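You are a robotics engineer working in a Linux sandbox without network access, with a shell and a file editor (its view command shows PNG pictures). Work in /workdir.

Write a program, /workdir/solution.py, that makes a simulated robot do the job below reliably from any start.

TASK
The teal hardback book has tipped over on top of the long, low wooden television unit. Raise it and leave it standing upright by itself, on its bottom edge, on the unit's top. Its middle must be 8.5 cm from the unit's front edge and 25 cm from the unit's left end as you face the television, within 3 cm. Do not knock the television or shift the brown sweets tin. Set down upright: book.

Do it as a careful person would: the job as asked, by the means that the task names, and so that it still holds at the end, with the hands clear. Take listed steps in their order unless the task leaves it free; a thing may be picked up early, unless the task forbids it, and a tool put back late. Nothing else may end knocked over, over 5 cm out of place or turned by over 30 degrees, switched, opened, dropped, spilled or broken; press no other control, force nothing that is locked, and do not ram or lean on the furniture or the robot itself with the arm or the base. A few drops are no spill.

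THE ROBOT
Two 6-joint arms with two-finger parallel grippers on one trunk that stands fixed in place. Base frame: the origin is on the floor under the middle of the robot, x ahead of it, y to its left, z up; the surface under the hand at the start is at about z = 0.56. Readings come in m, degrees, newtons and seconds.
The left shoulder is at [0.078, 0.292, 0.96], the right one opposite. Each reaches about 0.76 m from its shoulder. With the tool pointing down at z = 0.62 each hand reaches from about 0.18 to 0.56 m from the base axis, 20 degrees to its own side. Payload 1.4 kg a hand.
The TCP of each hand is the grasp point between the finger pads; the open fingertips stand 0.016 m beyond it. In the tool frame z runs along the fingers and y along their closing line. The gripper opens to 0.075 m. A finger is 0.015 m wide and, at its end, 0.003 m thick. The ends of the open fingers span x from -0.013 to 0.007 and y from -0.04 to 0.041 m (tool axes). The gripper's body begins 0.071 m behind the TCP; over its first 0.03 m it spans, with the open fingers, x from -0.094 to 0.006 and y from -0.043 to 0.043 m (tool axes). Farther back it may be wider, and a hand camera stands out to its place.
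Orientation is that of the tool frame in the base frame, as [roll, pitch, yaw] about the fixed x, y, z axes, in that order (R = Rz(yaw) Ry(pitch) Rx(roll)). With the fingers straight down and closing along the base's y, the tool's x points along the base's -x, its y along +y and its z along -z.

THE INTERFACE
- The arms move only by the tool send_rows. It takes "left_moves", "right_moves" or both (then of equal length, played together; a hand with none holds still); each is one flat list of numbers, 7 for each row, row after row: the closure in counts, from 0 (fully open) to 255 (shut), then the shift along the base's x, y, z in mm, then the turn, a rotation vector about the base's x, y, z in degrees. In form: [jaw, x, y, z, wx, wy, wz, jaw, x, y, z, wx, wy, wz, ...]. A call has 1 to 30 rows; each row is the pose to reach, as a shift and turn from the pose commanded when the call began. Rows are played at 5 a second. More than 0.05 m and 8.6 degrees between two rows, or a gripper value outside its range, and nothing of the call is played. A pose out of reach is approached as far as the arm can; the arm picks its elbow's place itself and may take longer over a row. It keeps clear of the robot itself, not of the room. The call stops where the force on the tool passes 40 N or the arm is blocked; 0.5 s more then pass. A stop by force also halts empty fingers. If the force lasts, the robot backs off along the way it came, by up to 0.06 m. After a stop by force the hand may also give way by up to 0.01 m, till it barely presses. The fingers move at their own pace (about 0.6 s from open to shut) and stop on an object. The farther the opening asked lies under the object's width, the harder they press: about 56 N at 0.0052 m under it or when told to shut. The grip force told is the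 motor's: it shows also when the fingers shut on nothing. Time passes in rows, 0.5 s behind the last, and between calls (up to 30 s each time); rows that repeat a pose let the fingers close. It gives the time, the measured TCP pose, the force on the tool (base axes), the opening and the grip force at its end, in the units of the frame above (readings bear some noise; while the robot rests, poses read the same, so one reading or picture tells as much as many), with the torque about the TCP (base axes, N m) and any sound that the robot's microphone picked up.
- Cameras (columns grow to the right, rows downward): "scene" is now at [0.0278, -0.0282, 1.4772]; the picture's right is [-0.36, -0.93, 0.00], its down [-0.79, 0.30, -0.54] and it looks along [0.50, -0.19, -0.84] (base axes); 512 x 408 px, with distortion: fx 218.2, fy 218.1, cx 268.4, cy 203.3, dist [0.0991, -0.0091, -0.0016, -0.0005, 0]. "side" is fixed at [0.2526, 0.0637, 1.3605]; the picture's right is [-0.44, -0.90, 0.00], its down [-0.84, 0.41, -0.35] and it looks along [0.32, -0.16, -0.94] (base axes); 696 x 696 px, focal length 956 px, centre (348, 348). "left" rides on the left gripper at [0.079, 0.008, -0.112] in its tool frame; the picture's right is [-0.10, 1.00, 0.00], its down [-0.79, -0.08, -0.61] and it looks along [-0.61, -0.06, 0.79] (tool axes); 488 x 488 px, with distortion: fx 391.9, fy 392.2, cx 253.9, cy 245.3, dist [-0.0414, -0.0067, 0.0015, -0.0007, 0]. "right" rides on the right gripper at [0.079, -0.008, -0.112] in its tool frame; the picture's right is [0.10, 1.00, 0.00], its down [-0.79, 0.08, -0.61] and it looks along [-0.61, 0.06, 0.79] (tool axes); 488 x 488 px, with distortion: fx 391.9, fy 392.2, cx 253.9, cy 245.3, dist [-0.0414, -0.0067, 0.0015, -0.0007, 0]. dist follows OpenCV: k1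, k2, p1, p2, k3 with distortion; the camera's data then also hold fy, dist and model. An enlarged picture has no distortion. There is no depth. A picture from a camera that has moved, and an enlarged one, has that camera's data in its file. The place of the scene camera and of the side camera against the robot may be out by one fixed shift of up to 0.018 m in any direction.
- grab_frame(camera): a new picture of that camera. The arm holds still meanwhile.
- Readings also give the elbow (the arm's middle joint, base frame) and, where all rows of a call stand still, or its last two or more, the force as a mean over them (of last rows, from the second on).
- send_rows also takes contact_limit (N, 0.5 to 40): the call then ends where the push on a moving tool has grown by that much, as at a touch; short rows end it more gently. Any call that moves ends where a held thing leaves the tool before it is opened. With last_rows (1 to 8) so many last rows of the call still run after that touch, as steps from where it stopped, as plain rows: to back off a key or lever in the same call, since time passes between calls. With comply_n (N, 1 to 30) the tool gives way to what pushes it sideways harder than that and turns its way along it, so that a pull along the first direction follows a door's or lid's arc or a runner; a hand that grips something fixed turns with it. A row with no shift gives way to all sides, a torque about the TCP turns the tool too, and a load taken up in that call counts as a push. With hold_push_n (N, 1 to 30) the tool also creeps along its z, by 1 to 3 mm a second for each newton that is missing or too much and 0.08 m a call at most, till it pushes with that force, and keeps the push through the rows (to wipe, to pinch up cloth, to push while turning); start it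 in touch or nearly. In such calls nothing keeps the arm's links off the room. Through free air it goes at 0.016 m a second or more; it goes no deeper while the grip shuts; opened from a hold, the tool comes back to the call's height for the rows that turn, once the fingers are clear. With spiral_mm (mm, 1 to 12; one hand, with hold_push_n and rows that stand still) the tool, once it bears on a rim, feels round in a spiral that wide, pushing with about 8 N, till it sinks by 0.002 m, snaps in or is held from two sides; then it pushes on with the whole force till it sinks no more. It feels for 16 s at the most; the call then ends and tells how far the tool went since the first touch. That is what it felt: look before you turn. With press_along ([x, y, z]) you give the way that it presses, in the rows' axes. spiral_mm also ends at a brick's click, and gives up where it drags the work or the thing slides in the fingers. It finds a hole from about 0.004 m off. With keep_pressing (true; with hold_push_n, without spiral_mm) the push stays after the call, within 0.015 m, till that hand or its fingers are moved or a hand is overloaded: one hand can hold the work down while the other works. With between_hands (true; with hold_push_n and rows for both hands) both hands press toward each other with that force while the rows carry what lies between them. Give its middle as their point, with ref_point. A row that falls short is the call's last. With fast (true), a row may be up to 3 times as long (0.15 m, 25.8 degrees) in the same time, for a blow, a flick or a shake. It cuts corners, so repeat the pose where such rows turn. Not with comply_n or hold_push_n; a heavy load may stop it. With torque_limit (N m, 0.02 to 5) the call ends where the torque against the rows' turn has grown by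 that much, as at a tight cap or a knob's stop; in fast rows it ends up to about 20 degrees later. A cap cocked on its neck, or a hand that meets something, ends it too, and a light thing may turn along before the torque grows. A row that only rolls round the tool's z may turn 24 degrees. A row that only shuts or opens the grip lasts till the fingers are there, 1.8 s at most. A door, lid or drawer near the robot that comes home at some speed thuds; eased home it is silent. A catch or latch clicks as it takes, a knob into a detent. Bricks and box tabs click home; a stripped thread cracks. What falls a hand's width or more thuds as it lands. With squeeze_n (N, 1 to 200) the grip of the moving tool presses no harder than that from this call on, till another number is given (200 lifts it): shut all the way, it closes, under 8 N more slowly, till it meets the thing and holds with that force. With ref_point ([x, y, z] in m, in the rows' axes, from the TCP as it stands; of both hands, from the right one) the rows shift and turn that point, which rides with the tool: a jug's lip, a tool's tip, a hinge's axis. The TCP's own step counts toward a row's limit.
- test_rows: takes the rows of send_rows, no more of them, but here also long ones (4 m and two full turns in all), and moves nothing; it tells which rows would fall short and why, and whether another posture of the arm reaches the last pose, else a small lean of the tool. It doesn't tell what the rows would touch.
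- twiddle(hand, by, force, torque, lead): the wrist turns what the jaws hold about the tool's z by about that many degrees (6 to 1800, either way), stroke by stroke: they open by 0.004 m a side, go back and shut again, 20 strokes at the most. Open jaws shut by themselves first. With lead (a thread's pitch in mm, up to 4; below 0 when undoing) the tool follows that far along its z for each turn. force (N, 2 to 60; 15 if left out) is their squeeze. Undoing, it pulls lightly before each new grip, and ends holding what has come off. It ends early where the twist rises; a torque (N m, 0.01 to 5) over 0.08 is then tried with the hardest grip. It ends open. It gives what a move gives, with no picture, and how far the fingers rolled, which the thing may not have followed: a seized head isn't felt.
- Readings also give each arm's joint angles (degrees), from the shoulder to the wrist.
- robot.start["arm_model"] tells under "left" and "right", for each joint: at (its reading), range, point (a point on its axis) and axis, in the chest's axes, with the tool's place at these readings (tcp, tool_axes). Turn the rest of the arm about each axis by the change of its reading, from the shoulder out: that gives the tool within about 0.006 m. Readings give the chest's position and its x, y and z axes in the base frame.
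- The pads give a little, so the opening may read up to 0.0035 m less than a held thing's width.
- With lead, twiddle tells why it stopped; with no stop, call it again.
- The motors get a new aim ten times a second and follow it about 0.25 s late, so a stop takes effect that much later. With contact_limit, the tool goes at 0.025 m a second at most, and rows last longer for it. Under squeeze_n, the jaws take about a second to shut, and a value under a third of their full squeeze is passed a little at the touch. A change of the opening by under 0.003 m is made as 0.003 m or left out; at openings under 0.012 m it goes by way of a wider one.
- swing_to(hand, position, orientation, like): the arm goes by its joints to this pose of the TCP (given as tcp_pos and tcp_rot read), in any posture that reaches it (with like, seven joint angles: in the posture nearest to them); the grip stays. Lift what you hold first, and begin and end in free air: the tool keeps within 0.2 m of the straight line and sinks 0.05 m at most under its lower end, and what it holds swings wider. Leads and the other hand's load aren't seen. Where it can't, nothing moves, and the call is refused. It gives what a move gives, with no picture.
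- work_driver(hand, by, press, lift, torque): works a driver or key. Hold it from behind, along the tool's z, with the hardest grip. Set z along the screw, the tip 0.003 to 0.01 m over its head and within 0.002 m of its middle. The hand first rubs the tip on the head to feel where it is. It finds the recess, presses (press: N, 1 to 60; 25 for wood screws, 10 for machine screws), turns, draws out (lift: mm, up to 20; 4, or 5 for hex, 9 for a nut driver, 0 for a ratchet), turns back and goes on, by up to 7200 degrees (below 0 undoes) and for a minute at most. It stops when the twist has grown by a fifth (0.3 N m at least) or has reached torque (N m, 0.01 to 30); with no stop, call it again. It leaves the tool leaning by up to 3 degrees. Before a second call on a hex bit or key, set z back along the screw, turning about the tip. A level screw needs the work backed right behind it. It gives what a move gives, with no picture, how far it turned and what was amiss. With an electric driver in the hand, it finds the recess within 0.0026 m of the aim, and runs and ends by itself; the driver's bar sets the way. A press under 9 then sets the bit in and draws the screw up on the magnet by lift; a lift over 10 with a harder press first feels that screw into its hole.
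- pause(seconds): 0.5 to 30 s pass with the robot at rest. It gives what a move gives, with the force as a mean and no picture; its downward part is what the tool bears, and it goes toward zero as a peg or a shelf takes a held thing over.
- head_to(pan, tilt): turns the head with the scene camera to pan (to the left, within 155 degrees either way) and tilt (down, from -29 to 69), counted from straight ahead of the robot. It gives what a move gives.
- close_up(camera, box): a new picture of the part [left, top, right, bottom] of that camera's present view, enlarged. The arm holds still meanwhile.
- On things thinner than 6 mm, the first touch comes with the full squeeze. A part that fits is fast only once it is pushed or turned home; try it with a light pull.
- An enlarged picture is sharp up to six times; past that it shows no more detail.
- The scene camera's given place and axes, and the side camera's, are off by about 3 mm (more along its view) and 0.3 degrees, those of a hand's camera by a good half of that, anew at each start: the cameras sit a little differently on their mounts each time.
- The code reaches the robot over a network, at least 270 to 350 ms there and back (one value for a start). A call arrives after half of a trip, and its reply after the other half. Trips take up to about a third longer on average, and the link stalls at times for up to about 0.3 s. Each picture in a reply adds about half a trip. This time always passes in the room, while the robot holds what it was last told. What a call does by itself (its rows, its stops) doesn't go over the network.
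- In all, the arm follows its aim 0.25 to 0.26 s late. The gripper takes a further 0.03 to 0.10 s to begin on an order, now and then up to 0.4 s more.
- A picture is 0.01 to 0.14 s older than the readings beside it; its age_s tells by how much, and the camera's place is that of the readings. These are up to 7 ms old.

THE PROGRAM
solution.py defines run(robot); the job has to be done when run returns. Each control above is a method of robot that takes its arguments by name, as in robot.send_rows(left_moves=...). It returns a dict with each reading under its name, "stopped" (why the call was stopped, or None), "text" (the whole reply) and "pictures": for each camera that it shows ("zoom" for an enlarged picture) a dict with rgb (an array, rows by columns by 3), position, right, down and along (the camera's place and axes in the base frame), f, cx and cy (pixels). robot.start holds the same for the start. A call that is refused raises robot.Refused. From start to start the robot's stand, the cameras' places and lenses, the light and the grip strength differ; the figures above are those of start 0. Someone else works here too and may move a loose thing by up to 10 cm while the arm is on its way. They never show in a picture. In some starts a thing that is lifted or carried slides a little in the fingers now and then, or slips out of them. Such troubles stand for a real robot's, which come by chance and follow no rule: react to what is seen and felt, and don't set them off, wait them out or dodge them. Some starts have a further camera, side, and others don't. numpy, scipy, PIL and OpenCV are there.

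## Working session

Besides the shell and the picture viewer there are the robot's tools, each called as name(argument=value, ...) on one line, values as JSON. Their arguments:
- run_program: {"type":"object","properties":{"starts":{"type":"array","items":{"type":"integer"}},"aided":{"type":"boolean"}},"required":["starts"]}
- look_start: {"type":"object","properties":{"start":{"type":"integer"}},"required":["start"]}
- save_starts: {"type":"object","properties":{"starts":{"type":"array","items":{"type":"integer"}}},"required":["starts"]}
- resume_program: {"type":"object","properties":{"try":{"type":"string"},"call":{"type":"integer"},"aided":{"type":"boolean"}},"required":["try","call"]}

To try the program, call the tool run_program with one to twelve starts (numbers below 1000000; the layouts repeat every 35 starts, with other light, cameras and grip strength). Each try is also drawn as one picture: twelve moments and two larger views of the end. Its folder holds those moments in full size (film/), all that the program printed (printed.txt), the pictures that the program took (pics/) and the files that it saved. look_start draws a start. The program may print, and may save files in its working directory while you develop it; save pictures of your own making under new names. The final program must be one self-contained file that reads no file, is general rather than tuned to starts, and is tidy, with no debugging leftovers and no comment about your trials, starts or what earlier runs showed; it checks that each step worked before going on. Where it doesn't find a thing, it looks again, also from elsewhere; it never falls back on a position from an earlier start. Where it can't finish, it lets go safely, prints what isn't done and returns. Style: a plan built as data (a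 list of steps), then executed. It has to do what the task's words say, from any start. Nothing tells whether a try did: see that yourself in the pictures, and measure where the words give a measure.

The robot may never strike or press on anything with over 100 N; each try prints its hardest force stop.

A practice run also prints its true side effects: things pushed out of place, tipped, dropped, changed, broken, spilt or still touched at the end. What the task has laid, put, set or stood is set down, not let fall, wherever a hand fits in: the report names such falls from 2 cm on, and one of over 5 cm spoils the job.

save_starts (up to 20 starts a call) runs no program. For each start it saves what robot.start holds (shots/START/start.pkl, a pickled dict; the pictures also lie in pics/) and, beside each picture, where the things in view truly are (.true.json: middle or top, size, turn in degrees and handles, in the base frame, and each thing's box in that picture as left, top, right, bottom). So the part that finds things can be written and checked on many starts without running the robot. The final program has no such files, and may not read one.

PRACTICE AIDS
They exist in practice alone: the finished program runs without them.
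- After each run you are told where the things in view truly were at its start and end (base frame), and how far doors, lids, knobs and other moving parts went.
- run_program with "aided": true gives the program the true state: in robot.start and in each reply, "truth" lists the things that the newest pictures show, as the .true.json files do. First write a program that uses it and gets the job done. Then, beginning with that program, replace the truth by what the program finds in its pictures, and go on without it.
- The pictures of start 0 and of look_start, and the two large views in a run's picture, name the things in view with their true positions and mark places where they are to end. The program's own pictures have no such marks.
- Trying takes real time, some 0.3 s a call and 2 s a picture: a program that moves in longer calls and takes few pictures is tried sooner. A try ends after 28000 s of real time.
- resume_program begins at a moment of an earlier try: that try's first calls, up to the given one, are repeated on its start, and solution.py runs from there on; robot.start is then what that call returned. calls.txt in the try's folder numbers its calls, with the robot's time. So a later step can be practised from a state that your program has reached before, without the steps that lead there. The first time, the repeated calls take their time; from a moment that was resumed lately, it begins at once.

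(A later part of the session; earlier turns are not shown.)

```bash
cd /workdir/dev; cat p0_head.py p1_vision.py
```

```text
"""Stand the fallen teal book upright at its place on the television unit.

Frames: a pose is a 4 x 4 matrix in the base frame.  The book's own axes are x from spine to
fore-edge, y from bottom to top and z out of the front cover.  The unit's frame has its origin
at the front left corner of the top, x along the front edge and y towards the wall.
"""
import itertools
from contextlib import suppress
from dataclasses import dataclass
from functools import cache

import cv2
import numpy as np
from scipy.optimize import minimize
from scipy.spatial.transform import Rotation

RIM = 0.01                                # from the seam over the doors to where the flat top begins
PLACE = np.array([0.25, 0.085 + RIM])     # the book's middle, from the left end and the seam
TOLERANCE = 0.03
TOP_HEIGHT = 0.56                         # rough height of the unit's top
HALF = np.array([0.08, 0.1175, 0.016])    # half the book's width, height and thickness
BOARD, SQUARE, ROUND = 0.0025, 0.003, 0.004   # cover thickness, its lap over the pages, the spine's bulge
TIN = np.array([0.1, 0.075, 0.035])       # the tin's size
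SCREEN_FOOT = 0.07                        # how high above the top the television's picture begins
CORNERS = HALF * np.array(list(itertools.product((-1, 1), repeat=3)))
X, Y, Z = np.eye(3)


class Trouble(Exception):
    """A step did not work."""


# ---------------------------------------------------------------- geometry

def unit(v):
    return np.asarray(v, float) / np.linalg.norm(v)


def turn(vector):
    """Rotation matrix of a rotation vector in degrees."""
    return Rotation.from_rotvec(vector, degrees=True).as_matrix()


def turn_of(matrix):
    return Rotation.from_matrix(matrix[:3, :3]).as_rotvec(degrees=True)


def angle(a, b):
    return np.degrees(np.arccos(np.clip(unit(a) @ unit(b), -1, 1)))


def pose(rotation=np.eye(3), position=(0, 0, 0)):
    result = np.eye(4)
    result[:3, :3], result[:3, 3] = rotation, position
    return result


def inverse(T):
    return pose(T[:3, :3].T, -T[:3, :3].T @ T[:3, 3])


def carry(T, points):
    return np.asarray(points) @ T[:3, :3].T + T[:3, 3]


def nudged(T, shift=(0, 0, 0), spin=(0, 0, 0)):
    """The pose shifted, and turned about its own origin, in the base's axes."""
    return pose(turn(spin) @ T[:3, :3], T[:3, 3] + shift)


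def gap(A, B):
    """The shift and the turn that take pose A to pose B."""
    return B[:3, 3] - A[:3, 3], turn_of(B[:3, :3] @ A[:3, :3].T)


def apart(A, B):
    return tuple(np.linalg.norm(part) for part in gap(A, B))


# ---------------------------------------------------------------- pictures

class View:
    """A picture without distortion and colour cast, and the camera that took it."""

    def __init__(self, picture, gains, shift=0):
        self.position = np.array(picture["position"], float) + shift
        self.axes = np.array([picture["right"], picture["down"], picture["along"]], float)
        self.f, self.centre = picture["f"], np.array([picture["cx"], picture["cy"]], float)
        rgb = np.ascontiguousarray(picture["rgb"])
        if "dist" in picture:
            K = np.array([[self.f, 0, self.centre[0]], [0, self.f, self.centre[1]], [0, 0, 1]])
            rgb = cv2.undistort(rgb, K, np.array(picture["dist"], float))
        self.rgb = rgb.astype(np.float32) * np.float32(gains)
        self.smooth = cv2.GaussianBlur(self.rgb, (0, 0), 0.9)
        self.r, self.g, self.b = np.log(self.smooth + 6).transpose(2, 0, 1)

    def project(self, points):
        local = (np.asarray(points) - self.position) @ self.axes.T
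        return self.centre + self.f * local[..., :2] / np.maximum(local[..., 2:], 0.01)

    def rays(self, pixels):
        flat = (np.asarray(pixels, float) - self.centre) / self.f
        return np.concatenate([flat, np.ones_like(flat[..., :1])], -1) @ self.axes

    def at_height(self, pixels, z):
        rays = self.rays(pixels)
        return self.position + rays * (z - self.position[2]) / np.minimum(rays[..., 2:], -0.05)

    def sample(self, image, points):
        """The picture's values where the points show; nan outside it."""
        uv = self.project(points).astype(np.float32)
        return cv2.remap(image.astype(np.float32), uv[..., 0], uv[..., 1], cv2.INTER_LINEAR,
                         borderMode=cv2.BORDER_CONSTANT, borderValue=(np.nan,) * 4)

    def teal(self):
        ramp = lambda value, low, high: np.clip((value - low) / (high - low), 0, 1)
        return (ramp(np.minimum(self.g, self.b + 0.05) - self.r, 0.05, 0.27)
                * ramp(self.b - self.g, 0.32, 0.16))

    def wood(self):
        return (self.r - self.b > 0.24) & (self.r - self.g > 0.06)

    def blue(self):
        return (self.b - self.g > 0.3) & (self.b - self.r > 0.7)


def grey_gains(rgb):
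    """Colour gains that make the commonest nearly grey shade in the picture grey."""
    small = cv2.blur(np.ascontiguousarray(rgb).astype(np.float32), (5, 5))[::3, ::3].reshape(-1, 3)
    small = np.log(small[(small.min(1) > 18) & (small.max(1) < 245)])
    tint = small[:, [0, 2]] - small[:, [1]]
    cast = np.zeros(2)
    for reach in (0.25, 0.15, 0.1, 0.07):
        near = np.linalg.norm(tint - cast, axis=1) < reach
        if near.sum() > 30:
            cast = np.median(tint[near], axis=0)
    return np.exp([-cast[0], 0, -cast[1]])


def blobs(mask, least):
    """The mask's connected parts of at least so many pixels, the largest first."""
    count, labels, stats, _ = cv2.connectedComponentsWithStats(mask.astype(np.uint8))
    order = 1 + np.argsort(-stats[1:, cv2.CC_STAT_AREA])
    return [labels == i for i in order if stats[i, cv2.CC_STAT_AREA] >= least]


def pixels_of(mask):
    return np.argwhere(mask)[:, ::-1].astype(float)


def outline(score, mask, most):
    """Points on the mask's outer border, where the score passes a half, and their outward normals."""
    borders, _ = cv2.findContours(mask.astype(np.uint8), cv2.RETR_EXTERNAL, cv2.CHAIN_APPROX_NONE)
    points = np.concatenate(borders)[:, 0]
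    height, width = mask.shape
    points = points[(points > 2).all(1) & (points < [width - 3, height - 3]).all(1)]
    points = points[::len(points) // most + 1]
    soft = cv2.GaussianBlur(score.astype(np.float32), (0, 0), 1.2)
    slope = np.stack(np.gradient(soft)[::-1], -1)[points[:, 1], points[:, 0]]
    steep = np.linalg.norm(slope, axis=1)
    points, normals = points[steep > 0.04], -slope[steep > 0.04] / steep[steep > 0.04, None]
    return points + 0.5 * normals, normals


# ---------------------------------------------------------------- finding the book

def teal_edges(eye):
    """Where teal ends on the book, seen from the eye (book's axes): (end, end, a teal point)."""
    w, h, t = HALF
    hinge = ROUND - w
    sides = [(np.array([hinge, h]), np.array([w, h]), np.array([0, 1.])),
             (np.array([hinge, -h]), np.array([w, -h]), np.array([0, -1.])),
             (np.array([w, -h]), np.array([w, h]), np.array([1., 0]))]
    edges = []

    def add(a, b, z, inward):
        edges.append([[*a, z], [*b, z], np.array([*(a + b) / 2, z]) + 0.002 * np.array(inward)])

    for s in (1, -1):
        cover_seen = s * eye[2] > t
        for a, b, out in sides:
            side_seen = (eye[:2] - a) @ out > 0
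            if cover_seen and side_seen:
                add(a, b, s * (t - BOARD), (0, 0, s))
            elif cover_seen:
                add(a, b, s * t, (*-out, 0))
            elif side_seen:
                add(a, b, s * t, (0, 0, -s))
                add(a - SQUARE * out, b - SQUARE * out, s * (t - BOARD), (0, 0, s))
    arc = np.array([[hinge + 0.01, t], [hinge, t], [-w, 0.35 * t], [-w, -0.35 * t], [hinge, -t], [hinge + 0.01, -t]])
    facets = [(a, b, unit([b[1] - a[1], a[0] - b[0]])) for a, b in zip(arc, arc[1:])]
    seen = [(eye[[0, 2]] - a) @ out > 0 for a, _, out in facets]
    for i in range(4):
        if seen[i] != seen[i + 1]:
            x, z = arc[i + 1]
            inside = arc[i] if seen[i] else arc[i + 2]
            edges.append([[x, -h, z], [x, h, z], [inside[0], 0, inside[1]]])
    for (a, b, out), facet_seen in zip(facets[1:4], seen[1:4]):
        for s in (1, -1):
            if facet_seen or s * eye[1] > h:
                middle = (a + b) / 2
                inside = [middle[0], s * (h - 0.002), middle[1]] if facet_seen else [middle[0] + 0.002, s * h, middle[1]]
                edges.append([[a[0], s * h, a[1]], [b[0], s * h, b[1]], inside])
    return np.array(edges)


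class BookPicture:
    """The teal outline in one view, to which the book's pose is fitted.

    Hollows in the outline count by `hollows` only, as printing and fingers make some of them.
    """

    def __init__(self, view, hollows=0.4):
        self.view = view
        score = view.teal()
        by_screen = cv2.dilate(view.blue().astype(np.uint8), np.ones((9, 9), np.uint8)) > 0
        self.parts = [part for part in blobs(score > 0.5, 25) if by_screen[part].mean() < 0.6]
        self.mask = np.any([np.zeros(score.shape, bool), *self.parts], axis=0)
        self.dark_wood = view.wood() & (view.g < np.median(view.g[view.wood()]) + 0.2)
        if self.parts:
            self.points, self.normals = outline(score, self.mask, 420)
            hull = cv2.convexHull(pixels_of(self.mask).astype(np.int32))
            self.weight = np.array([1 if cv2.pointPolygonTest(hull, point, True) < 2.5 else hollows
                                    for point in self.points.tolist()])

    def lines(self, book, edges):
        a, b, inside = self.view.project(carry(book, edges)).transpose(1, 0, 2)
        length = np.linalg.norm(b - a, axis=1) + 1e-6
        along = (b - a) / length[:, None]
        out = along[:, ::-1] * [1, -1]
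        out *= np.where(((inside - a) * out).sum(1) > 0, -1, 1)[:, None]
        return a, along, length, out

    def match(self, book):
        """For each outline point the nearest edge that faces its way, and how far off it is."""
        edges = teal_edges(carry(inverse(book), self.view.position))
        a, along, length, out = self.lines(book, edges)
        offset = self.points[:, None] - a
        run = (offset * along).sum(2)
        distance = np.hypot((offset * out).sum(2), run - np.clip(run, 0, length))
        distance[self.normals @ out.T < 0.7] = 1e3
        return edges, distance.argmin(1), distance.min(1)

    def misfit(self, book, edges, nearest):
        a, along, length, out = (part[nearest] for part in self.lines(book, edges))
        run = ((self.points - a) * along).sum(1)
        return np.stack([((self.points - a) * out).sum(1), 0.5 * (run - np.clip(run, 0, length))])

    def fit(self, guess, prior, reach):
        """Fit the pose, starting with matches up to `reach` metres off; prior(pose) gives more residuals."""
        book = guess
        scale = max(reach * self.view.f / np.linalg.norm(guess[:3, 3] - self.view.position), 1.5)
        steps = np.diag([1e-4] * 3 + [0.02] * 3)
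        for scale in [*np.geomspace(scale, 1.2, 14), 1.2, 1.2, 1.2]:
            edges, nearest, distance = self.match(book)
            weight = 0.5 * self.weight / scale / (1 + (distance / scale) ** 2)

            def residuals(T):
                return np.concatenate([(self.misfit(T, edges, nearest) * weight).ravel(), prior(T)])

            now = residuals(book)
            J = np.array([residuals(nudged(book, s[:3], s[3:])) - now for s in steps]).T
            damping = np.diag(np.diag(steps) / np.repeat([0.05, 15], 3)) ** 2
            change = -steps @ np.linalg.solve(J.T @ J + damping, J.T @ now)
            book = nudged(book, change[:3], change[3:])
        return book

    def silhouette(self, book):
        mask = np.zeros(self.mask.shape, np.uint8)
        corners = np.clip(self.view.project(carry(book, CORNERS)), -5000, 5000)
        cv2.fillConvexPoly(mask, cv2.convexHull(np.round(corners).astype(np.int32)), 1)
        return mask

    def cost(self, book):
        """Grows with the outline's distance from the model, and where the model hides wood that shows."""
        inside = cv2.erode(self.silhouette(book), np.ones((7, 7), np.uint8)) > 0
        return (0.25 * self.weight ** 2 @ np.log1p(np.minimum(self.match(book)[2], 12) ** 2)
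                + 300 * (inside & self.dark_wood).sum() / self.mask.sum())

    def support(self, book):
        """The share of the outline on the model's edges, and of the teal inside the model."""
        inside = cv2.dilate(self.silhouette(book), np.ones((5, 5), np.uint8)) > 0
        return np.average(self.match(book)[2] < 2, weights=self.weight ** 2), (inside & self.mask).sum() / self.mask.sum()

    def shows(self, book, share=0.6):
        """Whether the teal is a book of this pose, of whose outline at least that share is in plain view."""
        return bool(self.parts) and np.all(np.array(self.support(book)) > [share, 0.93])


def near(guess, shift, spin):
    """A prior that keeps a pose near the guess."""
    def prior(T):
        moved, turned = gap(guess, T)
        return np.concatenate([moved / shift, turned / spin])
    return prior


def lowest(book):
    return carry(book, CORNERS)[:, 2].min()


def resting(height, slack):
    """A prior that keeps the book's lowest corner on the top."""
    return lambda T: np.array([(lowest(T) - height) / slack])
```

```bash
cd /workdir/dev; cat p2_room.py p3_arm.py
```

```text
def starting_poses(picture, height):
    """Rough poses of a book that rests on the top where the teal shows: lying, propped or standing."""
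    spot = pixels_of(blobs(picture.mask, 1)[0]).mean(0)
    stances = [turn(lean * Y) for lean in (0, 20, -20)] + [turn(90 * X), turn(90 * Y)]
    for stance, yaw in itertools.product(stances, range(0, 180, 20)):
        rotation = turn(yaw * Z) @ stance
        yield pose(rotation, picture.view.at_height(spot, height - lowest(pose(rotation))))


def best_fit(picture, starts, prior, reach):
    """The best fit from these starts, then from round about it: the covers' thin edges leave false fits close by."""
    if not picture.parts:
        raise Trouble("nothing teal is in view")

    def best(guesses, reach):
        return min((picture.fit(guess, prior, reach) for guess in guesses),
                   key=lambda T: picture.cost(T) + (prior(T) ** 2).sum())

    book = best(starts, reach)
    return best([book] + [nudged(book, spin=4 * sign * axis) for sign in (1, -1) for axis in book[:3, :3].T], 0.006)


def markings(view, book):
    """How plainly the cover that shows has the hinge's groove by the spine, and whether it is printed."""
    side = np.sign(carry(inverse(book), view.position)[2])
    x, y = np.meshgrid(np.arange(-74, 75) / 1000, np.linspace(-0.1, 0.1, 60))
    points = carry(book, np.stack([x, y, np.full_like(x, side * HALF[2])], -1))
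    shade, teal = np.nan_to_num(view.sample(view.g, points)), view.sample(view.teal(), points) > 0.5
    groove = np.minimum(shade[:, :14], shade[:, 8:22]) - shade[:, 4:18]
    return np.median(groove, axis=0).max(), np.mean(~teal & (shade > np.median(shade) + 0.25)) > 0.02


def find_book(picture, height, slack, before=None):
    """The pose of the book that rests on the top.

    Its outline is nearly the same four ways round.  Which way it is follows from the pose that
    it had before, if it has turned but little, or else from the groove and the front's printing.
    """
    prior = resting(height, slack)
    book = best_fit(picture, starting_poses(picture, height), prior, 0.05)
    twins = [book @ pose(turn(180 * axis)) for axis in (0 * Z, Z, X, Y)]
    alike = [twin for twin in twins if before is not None and apart(twin, before)[1] < 30]
    if alike:
        return best_fit(picture, alike, prior, 0.012)
    book = max((best_fit(picture, [twin], prior, 0.012) for twin in twins[:2]), key=lambda T: markings(picture.view, T)[0])
    front_shows = carry(inverse(book), picture.view.position)[2] > 0
    return book if markings(picture.view, book)[1] == front_shows else book @ pose(turn(180 * X))


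# ---------------------------------------------------------------- finding the furniture

def densest(values, width):
    """The middle of the window of this width that holds most values, and which values those are."""
    if len(values) == 0:
        return 0.0, np.zeros(0, bool)
    ordered = np.sort(values)
    first = np.argmax(np.searchsorted(ordered, ordered + width) - np.arange(len(ordered)))
    inside = (values >= ordered[first]) & (values < ordered[first] + width)
    return values[inside].mean(), inside


def find_unit(view, height, spot):
    """The unit's frame and depth, from its outline against the walls and the seam at its front edge."""
    tint = cv2.GaussianBlur(view.r - view.b, (0, 0), 1.2)
    wood = view.wood() & (view.g < np.percentile(view.g, 75))
    parts = blobs(cv2.morphologyEx(wood.astype(np.uint8), cv2.MORPH_OPEN, np.ones((3, 3))), 1500)
    if not parts:
        raise Trouble("no wooden top is in view")
    pixels, normals = outline(wood, np.any(parts, axis=0), 4000)
    beyond = np.clip(np.round(pixels + 5 * normals).astype(int), 0, np.array(wood.shape[::-1]) - 1)
    against_wall = np.abs(tint[beyond[:, 1], beyond[:, 0]]) < 0.2
    pixels, normals = pixels[against_wall], normals[against_wall]
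    points = view.at_height(pixels, height)[:, :2] - spot[:2]
    tangents = view.at_height(pixels + normals[:, ::-1] * [1, -1], height)[:, :2] - spot[:2] - points
    outward = tangents[:, ::-1] * [1, -1] / np.linalg.norm(tangents, axis=1)[:, None]
    eye = view.position[:2] - spot[:2]

    def side(out, among):
        facing = among & (outward @ out > 0.8) & (points @ out > 0)
        offset, inside = densest(points[facing] @ out, 0.006)
        return offset, points[facing][inside]

    def sides(yaw):
        along, inward = turn(yaw * Z)[:2, :2].T
        back, on_back = side(inward, True)
        end, on_end = side(-along, np.abs(points @ inward - back + 0.15) < 0.16)
        return (end, on_end, back, on_back), np.sqrt(len(on_end) * len(on_back)) * (eye @ inward < 0)

    yaw = max(np.arange(0, 360, 0.5), key=lambda yaw: sides(yaw)[1])
    end, on_end, back, on_back = sides(yaw)[0]
    if min(len(on_end), len(on_back)) < 30 or np.linalg.norm(on_end[:, None] - on_back, axis=2).min() > 0.04:
        raise Trouble("the corner of the unit's left end and back edge doesn't show")
    frame = pose(turn(yaw * Z), [*spot[:2], height]) @ pose(position=[-end, back, 0])

    xs, ys = np.meshgrid(np.arange(0.01, 0.5, 0.002), np.arange(-0.7, -0.25, 0.001))
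    best = (0, None)
    for slant in np.arange(-2, 2.1, 0.25):
        tilted = frame @ pose(turn(slant * Z))
        grid = carry(tilted, np.stack([xs, ys, 0 * xs], -1))
        shade, wooden = view.sample(view.g, grid), view.sample(wood, grid) > 0.5
        seam = np.minimum(np.roll(shade, 5, 0), np.roll(shade, -5, 0)) - shade
        seam = np.where(np.roll(wooden, 5, 0) & np.roll(wooden, -5, 0), np.clip(np.nan_to_num(seam), 0, 0.3), 0).sum(1)
        if seam.max() > best[0]:
            best = (seam.max(), carry(tilted, [0.2, ys[seam.argmax(), 0], 0]), slant)
    if best[0] < 7:
        raise Trouble("the unit's front edge doesn't show")
    frame = frame @ pose(turn(best[2] / 2 * Z))
    end = np.median(carry(inverse(frame), np.c_[on_end + spot[:2], np.full(len(on_end), height)])[:, 0])
    depth = -carry(inverse(frame), best[1])[1]
    return frame @ pose(position=[end, -depth, 0]), depth


def find_television(view, frame):
    """The lower left corner of the television's screen, in the unit's frame."""
    parts = blobs(view.blue(), 150)
    if not parts:
        raise Trouble("the television isn't in view")
    pixels = pixels_of(np.any(parts, axis=0))
    front = np.percentile(carry(inverse(frame), view.at_height(pixels, frame[2, 3] + SCREEN_FOOT))[:, 1], 0.3)
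    eye, rays = carry(inverse(frame), view.position), view.rays(pixels) @ frame[:3, :3]
    rays = rays[rays[:, 1] > 0.05]
    return np.array([np.percentile(eye[0] + rays[:, 0] * (front - eye[1]) / rays[:, 1], 0.3), front])


def find_tin(picture, book, frame, depth):
    """Two corners of a box round the tin, in the unit's frame: its red lid shows, or else the book hides it."""
    view, cell = picture.view, 0.002
    xs, ys = np.meshgrid(np.arange(-0.04, 0.5, cell), np.arange(-0.04, depth, cell))
    grid = carry(frame, np.stack([xs, ys, np.full_like(xs, TIN[2])], -1))
    redness = view.r - view.g
    red = view.sample(redness, grid) > 1.5 * np.median(redness[view.wood()]) + 0.12
    if red.sum() < 10:
        return None
    bare = ~(view.sample(picture.silhouette(book), grid) > 0.5)
    score = cv2.blur(np.where(red, 40.0, -1.0 * bare), tuple(np.round(TIN[:2] / cell).astype(int)))
    best = score > score.max() - 0.01
    return np.percentile(np.c_[xs[best], ys[best]], [0, 100], axis=0) + np.outer([-1, 1], TIN[:2] / 2 + 0.004)


# ---------------------------------------------------------------- the arms' shape and reach

LOW, HIGH = np.array([-148, -88, 18, -88, 2, -118.]), np.array([173, 118, 175, 88, 178, 118.])
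UPPER, FORE, WRIST, TOOL = 0.264, np.array([0.245, 0, 0.06]), 0.074, np.array([0.044, 0, 0.1663])
GIVE = np.array([0.72, 0.8, 0.88, 5.6, 6, 5.7])       # degrees per N m by which the motors yield
FLEX = np.array([0, 0.25, 0.3, 0, 0, 0])              # and by which the joints yield beyond their readings
FRICTION = np.array([0.1, 0.6, 0.4, 0.3, 0.25, 0.25])  # degrees by which a moving joint trails
WEIGHT = 7.0                                          # the book's, in N
OPENING, TIP = 0.075, np.array([-0.002, 0, 0.016])    # the jaws' widest; the fingertips in the tool's axes
HAND_BALLS = np.array([[-0.02, 0.05, -0.055, 0.024], [-0.02, -0.05, -0.055, 0.024], [-0.065, 0.055, -0.07, 0.025],
                       [-0.065, -0.055, -0.07, 0.025], [-0.015, 0.025, -0.088, 0.024], [-0.015, -0.025, -0.088, 0.024],
                       [-0.075, 0, -0.095, 0.03], [-0.044, 0, -0.125, 0.036], [-0.044, 0, -0.17, 0.036],
                       [0.03, 0, -0.12, 0.014], [0.083, 0, -0.117, 0.022]])     # x, y, z, radius in the tool's axes
PADS = np.array([[np.interp(z, [-0.06, 0, 0.016], edge), 0, z] for z in np.arange(16, -50, -1) / 1000
                 for edge in ([-0.045, -0.013, -0.007], [0.007, 0.007, 0.003])])   # the two edges of a finger's face
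FINGERS = np.array([[x, side * (OPENING / 2 + y), z] for x, _, z in PADS if round(1000 * z) % 8 == 0
                    for side in (1, -1) for y in (0, np.interp(z, [-0.018, 0.016], [0.022, 0.003]))])


def mirror(hand):
    return 1 if hand == "right" else -1


def shoulder(hand):
    return np.array([0.06, -0.3 * mirror(hand), 0.96])


def about(axis, degrees):
    return turn(np.asarray(degrees)[..., None] * axis)


def chain(hand, q):
    """For rows of joint angles: the tool's poses, and balls (middles, radii) that cover arm and hand."""
    q, side = np.atleast_2d(q), mirror(hand)
    R = about(Z, side * q[:, 0])
    root = shoulder(hand) + 0.02 * R[:, :, 0]
    R = R @ about(Y, q[:, 1])
    elbow = root + UPPER * R[:, :, 2]
    R = R @ about(Y, q[:, 2] - 90)
    crook, wrist = elbow + R @ [0.04, 0, 0.06], elbow + R @ FORE
    R = R @ about(Y, q[:, 3])
    knuckle, motor = wrist + WRIST * R[:, :, 0], wrist + R @ [WRIST, 0, 0.06]
    R = R @ about(Z, side * (90 - q[:, 4])) @ about(X, side * q[:, 5]) @ turn(90 * Y)
    tools = np.tile(np.eye(4), (len(q), 1, 1))
    tools[:, :3, :3], tools[:, :3, 3] = R, knuckle + R @ TOOL
    links = [elbow, *(crook + (wrist - crook) * k for k in (0, 0.33, 0.66, 1)), motor]
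    middles = np.concatenate([np.stack(links, 1), carry_all(tools, HAND_BALLS[:, :3])], 1)
    return tools, middles, np.array([0.06, 0.05, 0.04, 0.04, 0.048, 0.04, *HAND_BALLS[:, 3]])


def carry_all(poses, points):
    return points @ poses[:, :3, :3].transpose(0, 2, 1) + poses[:, None, :3, 3]


def joints_for(hand, tools):
    """Joint angles for tool poses, and how far they are from the arm's limits (degrees; 2 mm count as one)."""
    side, x, z = mirror(hand), tools[..., :3, 0], tools[..., :3, 2]
    knuckle = tools[..., :3, 3] - tools[..., :3, :3] @ TOOL - shoulder(hand)
    heading = np.arctan2(knuckle[..., 1], knuckle[..., 0])
    ahead = np.stack([np.cos(heading), np.sin(heading), 0 * heading], -1)
    across = np.cross(Z, ahead)
    dot = lambda a, b: (a * b).sum(-1)
    pitch = np.arctan2(-z[..., 2], dot(z, ahead))
    out, up = dot(knuckle, ahead) - 0.02 - WRIST * np.cos(pitch), knuckle[..., 2] + WRIST * np.sin(pitch)
    fore, span = np.linalg.norm(FORE), np.maximum(np.hypot(out, up), 0.02)
    corner = lambda a, b, c: np.degrees(np.arccos(np.clip((a * a + b * b - c * c) / (2 * a * b), -1, 1)))
    lift = 90 - np.degrees(np.arctan2(up, out)) - corner(UPPER, span, fore)
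    bend = 180 - corner(UPPER, fore, span) + np.degrees(np.arctan2(FORE[2], FORE[0]))
    level = np.cross(across, np.cos(pitch)[..., None] * ahead - np.sin(pitch)[..., None] * Z)
    q = np.stack([side * np.degrees(heading), lift, bend, (np.degrees(pitch) - lift - bend + 270) % 360 - 180,
                  90 - side * np.degrees(np.arcsin(np.clip(dot(z, across), -1, 1))),
                  side * np.degrees(np.arctan2(dot(x, np.cross(z, level)), dot(x, level)))], -1)
    spare = np.minimum(q - LOW + [0, 0, 90, 0, 0, 0], HIGH - q).min(-1)
    return q, np.minimum(spare, 500 * (UPPER + fore - span))


def torques(hand, q, point, force):
    """The joints' torques with which this point of the tool exerts the force."""
    places = lambda angles: carry_all(chain(hand, angles)[0], point[None])[:, 0]
    return np.stack([((places(q + 0.1 * joint) - places(q)) * force).sum(1) for joint in np.eye(6)], 1) / np.radians(0.1)


# ---------------------------------------------------------------- what is in the way

def box(frame, low, high):
    """An obstacle: the transform to its middle's axes, and its half size."""
    low, high = np.array(low, float), np.array(high, float)
    return inverse(frame @ pose(position=(low + high) / 2)), (high - low) / 2


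def distance(obstacle, points):
    to_middle, half = obstacle
    beyond = np.abs(to_middle[:3, :3] @ points.reshape(-1, 3).T + to_middle[:3, 3:]) - half[:, None]
    return (np.sqrt((np.maximum(beyond, 0) ** 2).sum(0)) + np.minimum(beyond.max(0), 0)).reshape(points.shape[:-1])


def clearance(obstacles, points):
    return np.min([distance(obstacle, points) for obstacle in obstacles], axis=0)


def share_hidden(eye, points, middles, radii):
    """For each row of balls: the share of the points that they hide from the eye."""
    length = np.linalg.norm(points - eye, axis=1)
    run = (middles - eye) @ (points - eye).T / length
    crossed = ((middles - eye) ** 2).sum(-1, keepdims=True) - run ** 2 < radii[:, None] ** 2
    return (crossed & (run < length) & (run > 0)).any(1).mean(1)


BOOK_SKIN = np.array(list(itertools.product(*(np.linspace(-h, h, n) for h, n in zip(HALF, (7, 9, 2))))))
TRUNK = [box(np.eye(4), [-0.08, -0.41, 0.84], [0.16, 0.41, 0.9]), box(np.eye(4), [-0.12, -0.12, 0], [0.12, 0.12, 0.9]),
         box(np.eye(4), [-0.07, -0.05, 0.9], [0.03, 0.05, 1.55])]


class Room:
    """The unit and what stands on it and round it."""

    def __init__(self, frame, depth, screen, tin):
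        self.frame, self.depth, self.screen, self.tin = frame, depth, screen, tin

    def solids(self):
        """What the hand works close to: the unit with its doors and handles, and the tin."""
        found = [box(self.frame, [0, -0.02, -0.6], [2, self.depth, 0]), box(self.frame, [0, -0.055, -0.6], [2, 0, -0.04])]
        if self.tin is not None:
            found.append(box(self.frame, [*self.tin[0], 0], [*self.tin[1], TIN[2]]))
        return found

    def shunned(self):
        """What gets a wide berth: the television and its feet, the walls of the corner, and the robot's trunk."""
        left, front = self.screen
        return [box(self.frame, [left - 0.015, front - 0.005, 0], [2, front + 0.07, 0.5]),
                box(self.frame, [left + 0.06, front - 0.075, 0], [2, front + 0.1, 0.05]),
                box(self.frame, [-1, self.depth - 0.03, -0.6], [2, 2, 2]),
                box(self.frame, [-1, -2, -0.6], [-0.17, 2, 2])] + TRUNK

    def shifted(self, shift):
        return Room(nudged(self.frame, shift), self.depth, self.screen, self.tin)

    def standing(self, yaw):
        """The book upright at its place."""
        return self.frame @ pose(turn(yaw * Z) @ turn(90 * X), [*PLACE, HALF[1]])

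    def local(self, points):
        return carry(inverse(self.frame), points)


def arm_clearance(hand, q, obstacles):
    tools, middles, radii = chain(hand, q)
    return np.concatenate([clearance(obstacles, middles) - radii, clearance(obstacles, carry_all(tools, FINGERS[:8]))], 1)


def short_of(values, wanted):
    return (np.maximum(wanted - values, 0) ** 2).reshape(len(values), -1).sum(1)


def roomy_posture(hand, tool, room, book):
    """The joint angles that come nearest to the tool's pose while well clear of everything."""
    things = room.solids() + room.shunned() + [box(book, -HALF, HALF)]

    def cost(q):
        shift, spin = apart(chain(hand, q)[0][0], tool)
        return (shift / 0.02) ** 2 + (spin / 8) ** 2 + 1e5 * short_of(arm_clearance(hand, q, things), 0.04)[0]

    return minimize(cost, np.clip(joints_for(hand, tool)[0], LOW + 3, HIGH - 3), bounds=np.c_[LOW + 3, HIGH - 3]).x


def smooth_path(start, end, penalty, count=25):
    """A short, smooth path of joint angles that keeps penalty(rows of angles) small."""
    def whole(inner):
        return np.vstack([start, inner.reshape(-1, 6), end])

    def cost(inner):
        path = whole(inner)
        steps, q = np.diff(path, axis=0), path[1:-1]
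        tried = penalty(np.concatenate([q] + [q + 0.01 * joint for joint in np.eye(6)])).reshape(7, -1)
        outside = np.maximum(q - HIGH + 7, 0) - np.maximum(LOW + [7, 7, 14, 7, 7, 7] - q, 0)
        slope = (tried[1:] - tried[0]).T / 0.01 + 2 * (steps[:-1] - steps[1:]) + 4 * outside
        return (steps ** 2).sum() + tried[0].sum() + 2 * (outside ** 2).sum(), slope.ravel()

    first = np.linspace(start, end, count)[1:-1]
    return whole(minimize(cost, first.ravel(), jac=True, method="L-BFGS-B", options={"maxiter": 150}).x)


def free_path(hand, start, end, room, book):
    """A path for the empty hand, or None."""
    solids = room.solids() + [box(book, -HALF, HALF)]
    ends = np.array([start, end])
    berths = [np.minimum(wanted, arm_clearance(hand, ends, things).min(0))
              for things, wanted in ((solids, 0.04), (room.shunned(), 0.06))]

    def penalty(q):
        return 4e5 * (short_of(arm_clearance(hand, q, solids), berths[0])
                      + short_of(arm_clearance(hand, q, room.shunned()), berths[1]))

    path = smooth_path(start, end, penalty)
    least = np.minimum(0.012, np.minimum(*berths) - 0.004)
    return path if (arm_clearance(hand, path, solids + room.shunned()) > least).all() else None


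def carrying_path(hand, start, end, room, in_hand):
    """A path on which the book stays low over the unit's top and touches nothing, or None."""
    def books(q):
        return chain(hand, q)[0] @ in_hand

    def penalty(q):
        skin = carry_all(books(q), BOOK_SKIN)
        middle = room.local(skin.mean(1))
        over = np.c_[middle[:, :2] - [0.12, 0.075], 0.05 - skin[..., 2].min(1) + room.frame[2, 3]]
        return (4e5 * (short_of(arm_clearance(hand, q, room.solids()), 0.03)
                       + short_of(arm_clearance(hand, q, room.shunned()), 0.045)
                       + short_of(clearance(room.solids(), skin).min(1), 0.025)
                       + short_of(clearance(room.solids()[2:] + room.shunned(), skin).min(1), 0.042))
                + 5e4 * short_of(over, 0))

    path = smooth_path(start, end, penalty)
    skin = carry_all(books(path[2:-2]), BOOK_SKIN)
    safe = (clearance(room.solids(), skin).min() > 0.005 and clearance(room.shunned(), skin).min() > 0.02
            and arm_clearance(hand, path[2:-2], room.solids() + room.shunned()).min() > 0.01)
    return path if safe and (path > LOW).all() and (path < HIGH).all() else None
```

```bash
cd /workdir/dev; cat p4_plan.py p5_motion.py
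```

```text
# ---------------------------------------------------------------- choosing the grasp

RUN_IN, HOVER = 0.055, 0.025     # the fingers' way in; the book's height before it is set down
WORST = 120                      # the cost from which a grasp isn't tried


@dataclass
class Grasp:
    hand: str
    held: np.ndarray       # the tool in the book's axes while it holds the book
    entry: np.ndarray      # the same with open jaws round the book, which may be askew to them
    yaw: float             # how the book is to stand at its place
    lean: float            # how far it leans as it is set down, to spare the arm's reach
    cost: float


def tight(margin, wanted):
    """A cost for too little of a margin: nothing from the wanted value on, and out of the question at none."""
    return np.where(margin > 0, 20 * np.maximum(1 - margin / wanted, 0) ** 2, np.inf)


def hold_cost(held):
    """Grows with the force that the level book's weight pries the jaws with, and as the hand's body nears the book."""
    pads = carry(held, PADS)
    pads = pads[(np.abs(pads) < HALF).all(1)]
    levers = pads @ unit(pads.mean(0))
    prying = WEIGHT * (levers.min() / np.ptp(levers) + 0.5)
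    body = distance(box(np.eye(4), -HALF, HALF), carry(held, HAND_BALLS[:, :3])) - HAND_BALLS[:, 3]
    return tight(32 - prying, 16) + tight(body.min(), 0.012) + (held[0, 3] / 0.025) ** 2


@cache
def holds():
    """Ways to hold the book by its top edge: along it, at a slant in its plane, either way round, more or less deep."""
    found = []
    for x, slant, way, depth in itertools.product(np.arange(-0.06, 0.061, 0.012), range(-60, 61, 6), (1, -1),
                                                  (0.0265, 0.0325, 0.0385)):
        z = turn(slant * Z) @ -Y
        found.append(pose(np.c_[np.cross(way * Z, z), way * Z, z], [x, HALF[1] - depth - TIP[2] * z[1], 0]))
    return np.array([held for held in found if np.isfinite(hold_cost(held))])


def backed_out(entries, length=RUN_IN):
    """The open hand outside the book's top edge, on a slope halfway between the covers' and the pads'."""
    outside = entries.copy()
    outside[..., 1, 3] += length
    outside[..., 2, 3] -= length / 2 * entries[..., 1, 1] / entries[..., 2, 1]
    return outside


def leaning(book, lean):
    """The upright book tipped on its bottom edge; towards its front cover for a positive angle."""
    edge = pose(position=[0, -HALF[1], np.sign(lean) * HALF[2]])
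    return book @ edge @ pose(turn(lean * X)) @ inverse(edge)


def placed(room, yaw, lean):
    """The upright book, a little to the near side of its place where the arm is short of reach."""
    return room.standing(yaw) @ pose(position=np.clip(lean / 2000, -0.01, 0.01) * Z)


def on_its_foot(book, lean, height):
    """Where a leaning book comes to stand when it is tipped upright on its bottom edge."""
    edge = np.array([0, -HALF[1], np.sign(lean) * HALF[2]])
    width = unit(book[:3, 0] * [1, 1, 0])
    upright = np.c_[width, Z, np.cross(width, Z)]
    return pose(upright, [*carry(book, edge)[:2], height] - upright @ edge)


def cage(held, skew):
    """The opening that leaves a little play round a book that is askew to the fingers."""
    skew, depth = np.radians(np.abs(skew)), HALF[1] - carry(held, TIP)[1]
    return 2 * HALF[2] / np.cos(skew) + (depth + 0.01) * np.tan(skew) + 0.005


def letting_go(book, lean, held):
    """The tool at the upright book, still slanted as it was when the book leant."""
    tools = book @ held
    tools[..., :3, :3] = (leaning(book, lean) @ held)[..., :3, :3]
    return tools


def placing_costs(hand, room, eye, ways):
    """For each way to hold the book: the least cost of standing it at its place, and the yaw and lean for that."""
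    best = np.tile([np.inf, 0, 0], (len(ways), 1))
    for yaw, lean in itertools.product(range(0, 360, 10), range(0, 25, 4)):
        book = room.standing(yaw)
        lean *= np.sign((shoulder(hand) - book[:3, 3]) @ book[:3, 2])
        book = placed(room, yaw, lean)
        hovering, last = nudged(leaning(book, lean), HOVER * Z), letting_go(book, lean, ways)
        skin = carry(book, BOOK_SKIN)
        q, margin = joints_for(hand, hovering @ ways)
        for tools in (last, last @ pose(position=-RUN_IN * Z)):
            margin = np.minimum(margin, joints_for(hand, tools)[1])
        cost = (tight(margin - 2, 13) + abs(lean) / 4 + (lean / 7) ** 2
                + tight(room.local(skin)[:, 1].min() + 0.01, 0.035)
                + tight(clearance(room.solids()[2:] + room.shunned(), skin).min(), 0.035)
                + tight(abs(unit(eye - book[:3, 3]) @ book[:3, 2]), 0.45))
        _, middles, radii = chain(hand, q)
        cost += (tight(clearance(room.shunned(), middles) - radii - 0.015, 0.04).max(1)
                 + 25 * share_hidden(eye, carry(hovering, BOOK_SKIN[::5]), middles, radii) ** 2)
        better = cost < best[:, 0]
        best[better, 0], best[better, 1:] = cost[better], (yaw, lean)
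    return best.T


@cache
def ways_in():
    """The open hand askew round the book: which hold each pose leads to, the pose, and the cost of both.

    The hand is turned about the cover's edge that a pad then meets, as that edge keeps its place on the pad.
    """
    skews = [[pitch, 0, roll] for pitch in range(-30, 31, 5) for roll in range(-30, 31, 5) if np.hypot(pitch, roll) < 33]
    way, skew = np.repeat(np.arange(len(holds())), len(skews)), np.tile(skews, (len(holds()), 1))
    square, entries = holds()[way], holds()[way]
    entries[:, :3, :3] = square[:, :3, :3] @ turn(skew)
    edge = square[:, :3, 2] * ((HALF[1] - square[:, 1, 3]) / square[:, 1, 2])[:, None]
    edge[:, 2] = HALF[2] * np.sign(entries[:, 2, 2])
    entries[:, :3, 3] += edge - np.einsum("nij,nkj,nk->ni", entries[:, :3, :3], square[:, :3, :3], edge)
    return way, entries, np.array([hold_cost(held) for held in holds()])[way] + (np.linalg.norm(skew, axis=1) / 7) ** 2


def jaw_room(entries, book, room):
    """The best shift of each entry along its closing line, and the room that the open fingers then have."""
    solids, cover, fingers = room.solids(), box(np.eye(4), -HALF, HALF), carry_all(entries, FINGERS)

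    def spare(shift):
        moved = fingers + shift[:, None, None] * entries[:, None, :3, 1]
        return np.minimum(distance(cover, moved), clearance(solids, carry(book, moved))).min(1)

    shift = np.zeros(len(entries))
    for step in 0.01 / 2 ** np.arange(5):
        shift += step * np.sign(spare(shift + 0.0005) - spare(shift - 0.0005))
    return shift, spare(shift)


def entry_costs(hand, entries, book, room):
    """Centre each entry in the room that its fingers have, and tell the cost of how tight that is."""
    shift, spare = jaw_room(entries, book, room)
    entries[:, :3, 3] += shift[:, None] * entries[:, :3, 1]
    q, margin = joints_for(hand, book @ entries)
    _, middles, radii = chain(hand, q)
    return (1.5 * tight(spare - 0.002, 0.011) + tight(margin, 2)
            + tight(arm_clearance(hand, q, room.shunned()).min(1) - 0.01, 0.04)
            + tight((clearance(room.solids(), middles) - radii).min(1) + 0.004, 0.024))


def best_grasp(book, room, placings, least=WORST):
    """The best grasp with which an arm both gets at the book and can stand it at its place, or None."""
    way, entries, holding = ways_in()
    best = None
    for hand, (placing, yaws, leans) in placings.items():
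        margin = np.minimum(joints_for(hand, book @ entries)[1], joints_for(hand, book @ backed_out(entries))[1])
        cost = holding + placing[way] + tight(margin - 1, 12)
        for batch in np.array_split(np.argsort(cost), len(cost) // 500 + 1):
            if cost[batch[0]] >= least:
                break
            centred = entries[batch]
            total = cost[batch] + entry_costs(hand, centred, book, room)
            if total.min() < least:
                i, least = way[batch[total.argmin()]], total.min()
                best = Grasp(hand, holds()[i], centred[total.argmin()], yaws[i], leans[i], least)
    return best


# ---------------------------------------------------------------- sliding the book to where it can be grasped

OVERHANG, PROPPED_OVERHANG = 0.066, 0.025     # how far a flat book is to pass the seam, and one that lies on the tin
BRINK = 0.035                                 # how far inside the seam the fingertips stop
PRESS, DRAG = 22.0, 9.5                       # the fingertips' push on the cover and along it, in N


def slide_for(book, room, placings, least):
    """The shift that brings the book's top edge over the unit's front, if its grasp then costs under `least`."""
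    local, flat = inverse(room.frame) @ book, abs(book[2, 2]) > 0.995
    overhang = OVERHANG + 0.06 * abs(local[0, 1]) if flat else PROPPED_OVERHANG
    out = max(-overhang - carry(local, CORNERS)[:, 1].min(), 0.04 - local[1, 3])
    skin, things = carry(book, BOOK_SKIN), room.shunned() + (room.solids()[2:] if flat else [])
    best = None
    for along in (0, 0.045, 0.09, -0.045) if flat else (0,):
        shift = room.frame[:3, :3] @ [along, out, 0]
        passing = [clearance(things, skin + share * shift).min() for share in np.linspace(0, 1, 9)]
        if np.linalg.norm(shift) > 0.012 and min(passing) > min(passing[0] - 0.002, 0.015):
            grasp = best_grasp(nudged(book, shift), room, placings, least - 100 * abs(along))
            if grasp:
                best, least = shift, grasp.cost + 100 * abs(along)
    return best


def run_left(book, room, tip, way):
    """How far fingertips may go this way and stay over the top, and on the cover even if the book doesn't follow."""
    runs = np.arange(0, 0.3, 0.002)
    spots = tip + np.outer(runs, way)
    on_cover = (np.abs(carry(inverse(book), spots)) < HALF - 0.01)[:, :2].all(1)
    return runs[np.argmin(on_cover & (room.local(spots)[:, 1] > BRINK))]


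def best_stroke(book, room, shift):
    """The hand and its pose (book's axes) with which shut fingertips on the cover draw the book along, or None."""
    spots = carry(book, list(itertools.product((-0.05, -0.025, 0, 0.025, 0.05), np.arange(-0.08, 0.081, 0.02),
                                               [np.sign(book[2, 2]) * HALF[2]])))
    shares = np.clip((room.local(spots)[:, 1] - BRINK - 0.02) / max(-shift @ room.frame[:3, 1], 1e-3), 0, 1)
    askew, uphill = (spots - book[:3, 3]) @ np.cross(Z, unit(shift)), spots[:, 2] - spots[:, 2].min()
    stances = list(itertools.product(range(0, 360, 15), (135, 145, 155, 165, 175), range(-120, 121, 30)))
    rotations = Rotation.from_euler("ZYZ", stances, degrees=True).as_matrix()
    spot, stance = np.repeat(np.arange(len(spots)), len(stances)), np.tile(np.arange(len(stances)), len(spots))
    tools = np.tile(np.eye(4), (len(spot), 1, 1))
    tools[:, :3, :3], tools[:, :3, 3] = rotations[stance], spots[spot] - rotations[stance] @ TIP
    ends = tools.copy()
    ends[:, :3, 3] += shares[spot, None] * shift
    below = room.solids() + [box(book, -HALF, HALF)]
    best, least = None, 100
    for hand in ("left", "right"):
        q, margin = joints_for(hand, tools)
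        cost = (tight(np.minimum(margin, joints_for(hand, ends)[1]) - 4, 20) + tight(shares[spot] - 0.15, 0.85)
                + (askew[spot] / 0.02) ** 2 + 1500 * uphill[spot] + 40 * (1 + tools[:, 2, 2]))
        for batch in np.array_split(np.argsort(cost), 40):
            if cost[batch[0]] >= least:
                break
            _, middles, radii = chain(hand, q[batch])
            total = (cost[batch] + tight((clearance(room.shunned(), middles) - radii).min(1) - 0.015, 0.05)
                     + tight((clearance(below, middles) - radii).min(1) - 0.005, 0.02))
            if total.min() < least:
                i, least = batch[total.argmin()], total.min()
                best = hand, inverse(book) @ tools[i]
    return best


# ---------------------------------------------------------------- moving and looking

FOLDED = np.array([24, -20, 120, 65, 90, 24.])               # joint angles with the hand drawn in
RAISED = np.array([24, -15, 65, -10, 90, 24.])               # and with it out of the head's view
FREE, LADEN, GENTLE = 0.022, 0.012, 0.006                    # metres a row
LIGHT, FIRM = 16, 200                                        # limits of the jaws' squeeze, in N
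MOST_LEAD = 0.215                                            # how far the command may lead the tool, in m
NEAR, WIDE = 0.2, 0.42                                       # half the width of an enlargement, in focal lengths


class Arm:
    """One arm. Its joints are soft, so the pose that it is told is kept apart from the pose that it reads."""

    def __init__(self, robot, hand):
        self.robot, self.hand = robot, hand
        self.force, self.point = np.zeros(3), TIP      # the force that it is to exert, and with which point of the tool
        self.read(robot.start)
        self.told = self.goal = self.q
        self.trim, self.opening, self.squeeze = np.zeros(6), OPENING, FIRM
        self.trail = []                                # the moves that retrace() undoes

    def read(self, reply):
        q = np.delete(reply[self.hand + "_joint angles"], 2)
        self.q = q - FLEX * torques(self.hand, q, self.point, self.force)[0]
        self.tool = chain(self.hand, self.q)[0][0]
        self.width = reply[self.hand + "_gripper_width"]

    def play(self, rows):
        """Send rows of six joint angles and an opening."""
        for part in np.split(rows, range(30, len(rows), 30)):
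            start, *tools = chain(self.hand, np.vstack([self.told, part[:, :6]]))[0]
            moves = [[np.clip(255 * (1 - opening / OPENING), 0, 255), *(1000 * gap(start, tool)[0]), *gap(start, tool)[1]]
                     for tool, opening in zip(tools, part[:, 6])]
            reply = self.robot.send_rows(**{self.hand + "_moves": np.ravel(moves).tolist()}, squeeze_n=self.squeeze)
            if reply["stopped"]:
                self.force, self.trim = np.zeros(3), np.zeros(6)
                self.read(reply)
                self.told = self.goal = self.q
                raise Trouble(f"the {self.hand} arm was {reply['stopped']}")
            self.read(reply)
            self.told, self.opening = part[-1, :6], part[-1, 6]

    def glide(self, table, pace):
        """Pass through such rows at an even pace, easing in and out."""
        table = np.vstack([[*self.told, self.opening], table])
        self.trail.append((table, pace, self.squeeze))
        tools = chain(self.hand, table[:, :6])[0]
        strides = np.max([*np.transpose([apart(a, b) for a, b in zip(tools, tools[1:])]) / [[1], [220]],
                          np.abs(np.diff(table[:, :6], axis=0)).max(1) / 220], axis=0) / pace
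        along = np.r_[0, np.cumsum(strides + 1e-3)]
        count = int(along[-1]) + 3
        speeds = np.minimum(np.minimum(np.arange(count), np.arange(count)[::-1]) + 1, 3)
        self.play(np.array([np.interp(along[-1] * np.cumsum(speeds) / speeds.sum(), along, column) for column in table.T]).T)

    def follow(self, path, pace, force=None, openings=None):
        """Go through a path of joint angles, allowing for their give and friction; the force changes evenly on the way."""
        path = np.atleast_2d(path)
        forces = np.linspace(self.force, self.force if force is None else force, len(path) + 1)[1:]
        sag = (GIVE + FLEX) * torques(self.hand, path, self.point, forces)
        lead = FRICTION * np.clip(np.diff(np.vstack([self.q, path]), axis=0) / 0.1, -1, 1)
        openings = np.broadcast_to(self.opening if openings is None else openings, len(path))
        self.goal, self.force = path[-1], forces[-1]
        self.glide(np.c_[np.clip(path + sag + lead + self.trim, LOW, HIGH), openings], pace)

    def retrace(self):
        """Go back along the trail, for as long as the jaws have the book between them."""
        for table, pace, squeeze in self.trail[::-1]:
            if self.width > HALF[2]:
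                self.squeeze = squeeze
                self.glide(table[::-1], pace)

    def within_means(self, force):
        """The force, lessened if the command would have to lead the tool so far that the arm counts as blocked."""
        sag = GIVE * torques(self.hand, self.q, self.point, force)[0]
        return force * min(1, MOST_LEAD / apart(*chain(self.hand, [self.q, self.q + sag])[0])[0])

    def settle(self, times=3):
        """Tell the joints to go on by what they fall short."""
        for _ in range(times):
            shift, spin = apart(chain(self.hand, self.goal)[0][0], self.tool)
            if shift < 0.0025 and spin < 0.8:
                return
            self.learn()
            self.follow(self.goal, GENTLE)

    def learn(self):
        self.trim = np.clip(self.trim + 0.8 * (self.goal - self.q), -4, 4)

    def travel(self, path, pace=FREE):
        """A long move from free air, after which the last posture's trim no longer holds."""
        self.trim = np.zeros(6)
        if not self.force.any() and np.abs(self.told - self.q).max() > 3:
            self.told = self.q      # a stop has shifted the robot's own record of the command
        self.follow(path, pace)

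    def reach(self, tools):
        """The joint angles for tool poses that have to be within reach."""
        q, margin = joints_for(self.hand, np.array(tools))
        if np.min(margin) < -3:
            raise Trouble(f"the {self.hand} arm doesn't reach that far")
        return np.clip(q, LOW, HIGH)

    def line(self, tool, pace=GENTLE, force=None):
        """Move the tool straight to a pose."""
        shift, spin = gap(self.tool, tool)
        self.follow(self.reach([nudged(self.tool, k * shift, k * spin) for k in np.linspace(0, 1, 9)[1:]]), pace, force)

    def grip(self, opening, squeeze=FIRM):
        self.squeeze = squeeze
        self.play(np.tile([*self.told, opening], (6, 1)))

    def is_parked(self):
        return np.abs(self.q - RAISED).max() < 8


class Head:
    """The head's camera, whose given place is put right by what a hand's camera sees."""

    def __init__(self, robot):
        self.robot, self.shift = robot, np.zeros(3)
        self.gains = self.view = None

    def turn_to(self, pan, tilt):
        self.robot.head_to(pan=float(np.clip(pan, -150, 150)), tilt=float(np.clip(tilt, 0, 68)))
        picture = self.robot.grab_frame(camera="scene")["pictures"]["scene"]
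        self.gains = grey_gains(picture["rgb"])
        self.view = View(picture, self.gains, self.shift)

    def aim_at(self, point):
        x, y, z = point - self.view.position
        self.turn_to(np.degrees(np.arctan2(y, x)), np.degrees(np.arctan2(-z, np.hypot(x, y))))

    def enlarge(self, point, size):
        half = size * self.view.f * np.array([1, 0.8])
        middle = np.clip(self.view.project(point), half, self.view.rgb.shape[1::-1] - half)
        reply = self.robot.close_up(camera="scene", box=[int(edge) for edge in (*(middle - half), *(middle + half))])
        return View(reply["pictures"]["zoom"], self.gains, self.shift)

    def teal_spot(self):
        """Where the largest teal patch in view lies at about the top's height, or None."""
        parts = BookPicture(self.view).parts
        if parts and parts[0].sum() > 60:
            return self.view.at_height(pixels_of(parts[0]).mean(0), TOP_HEIGHT + 0.06)
        return None
```

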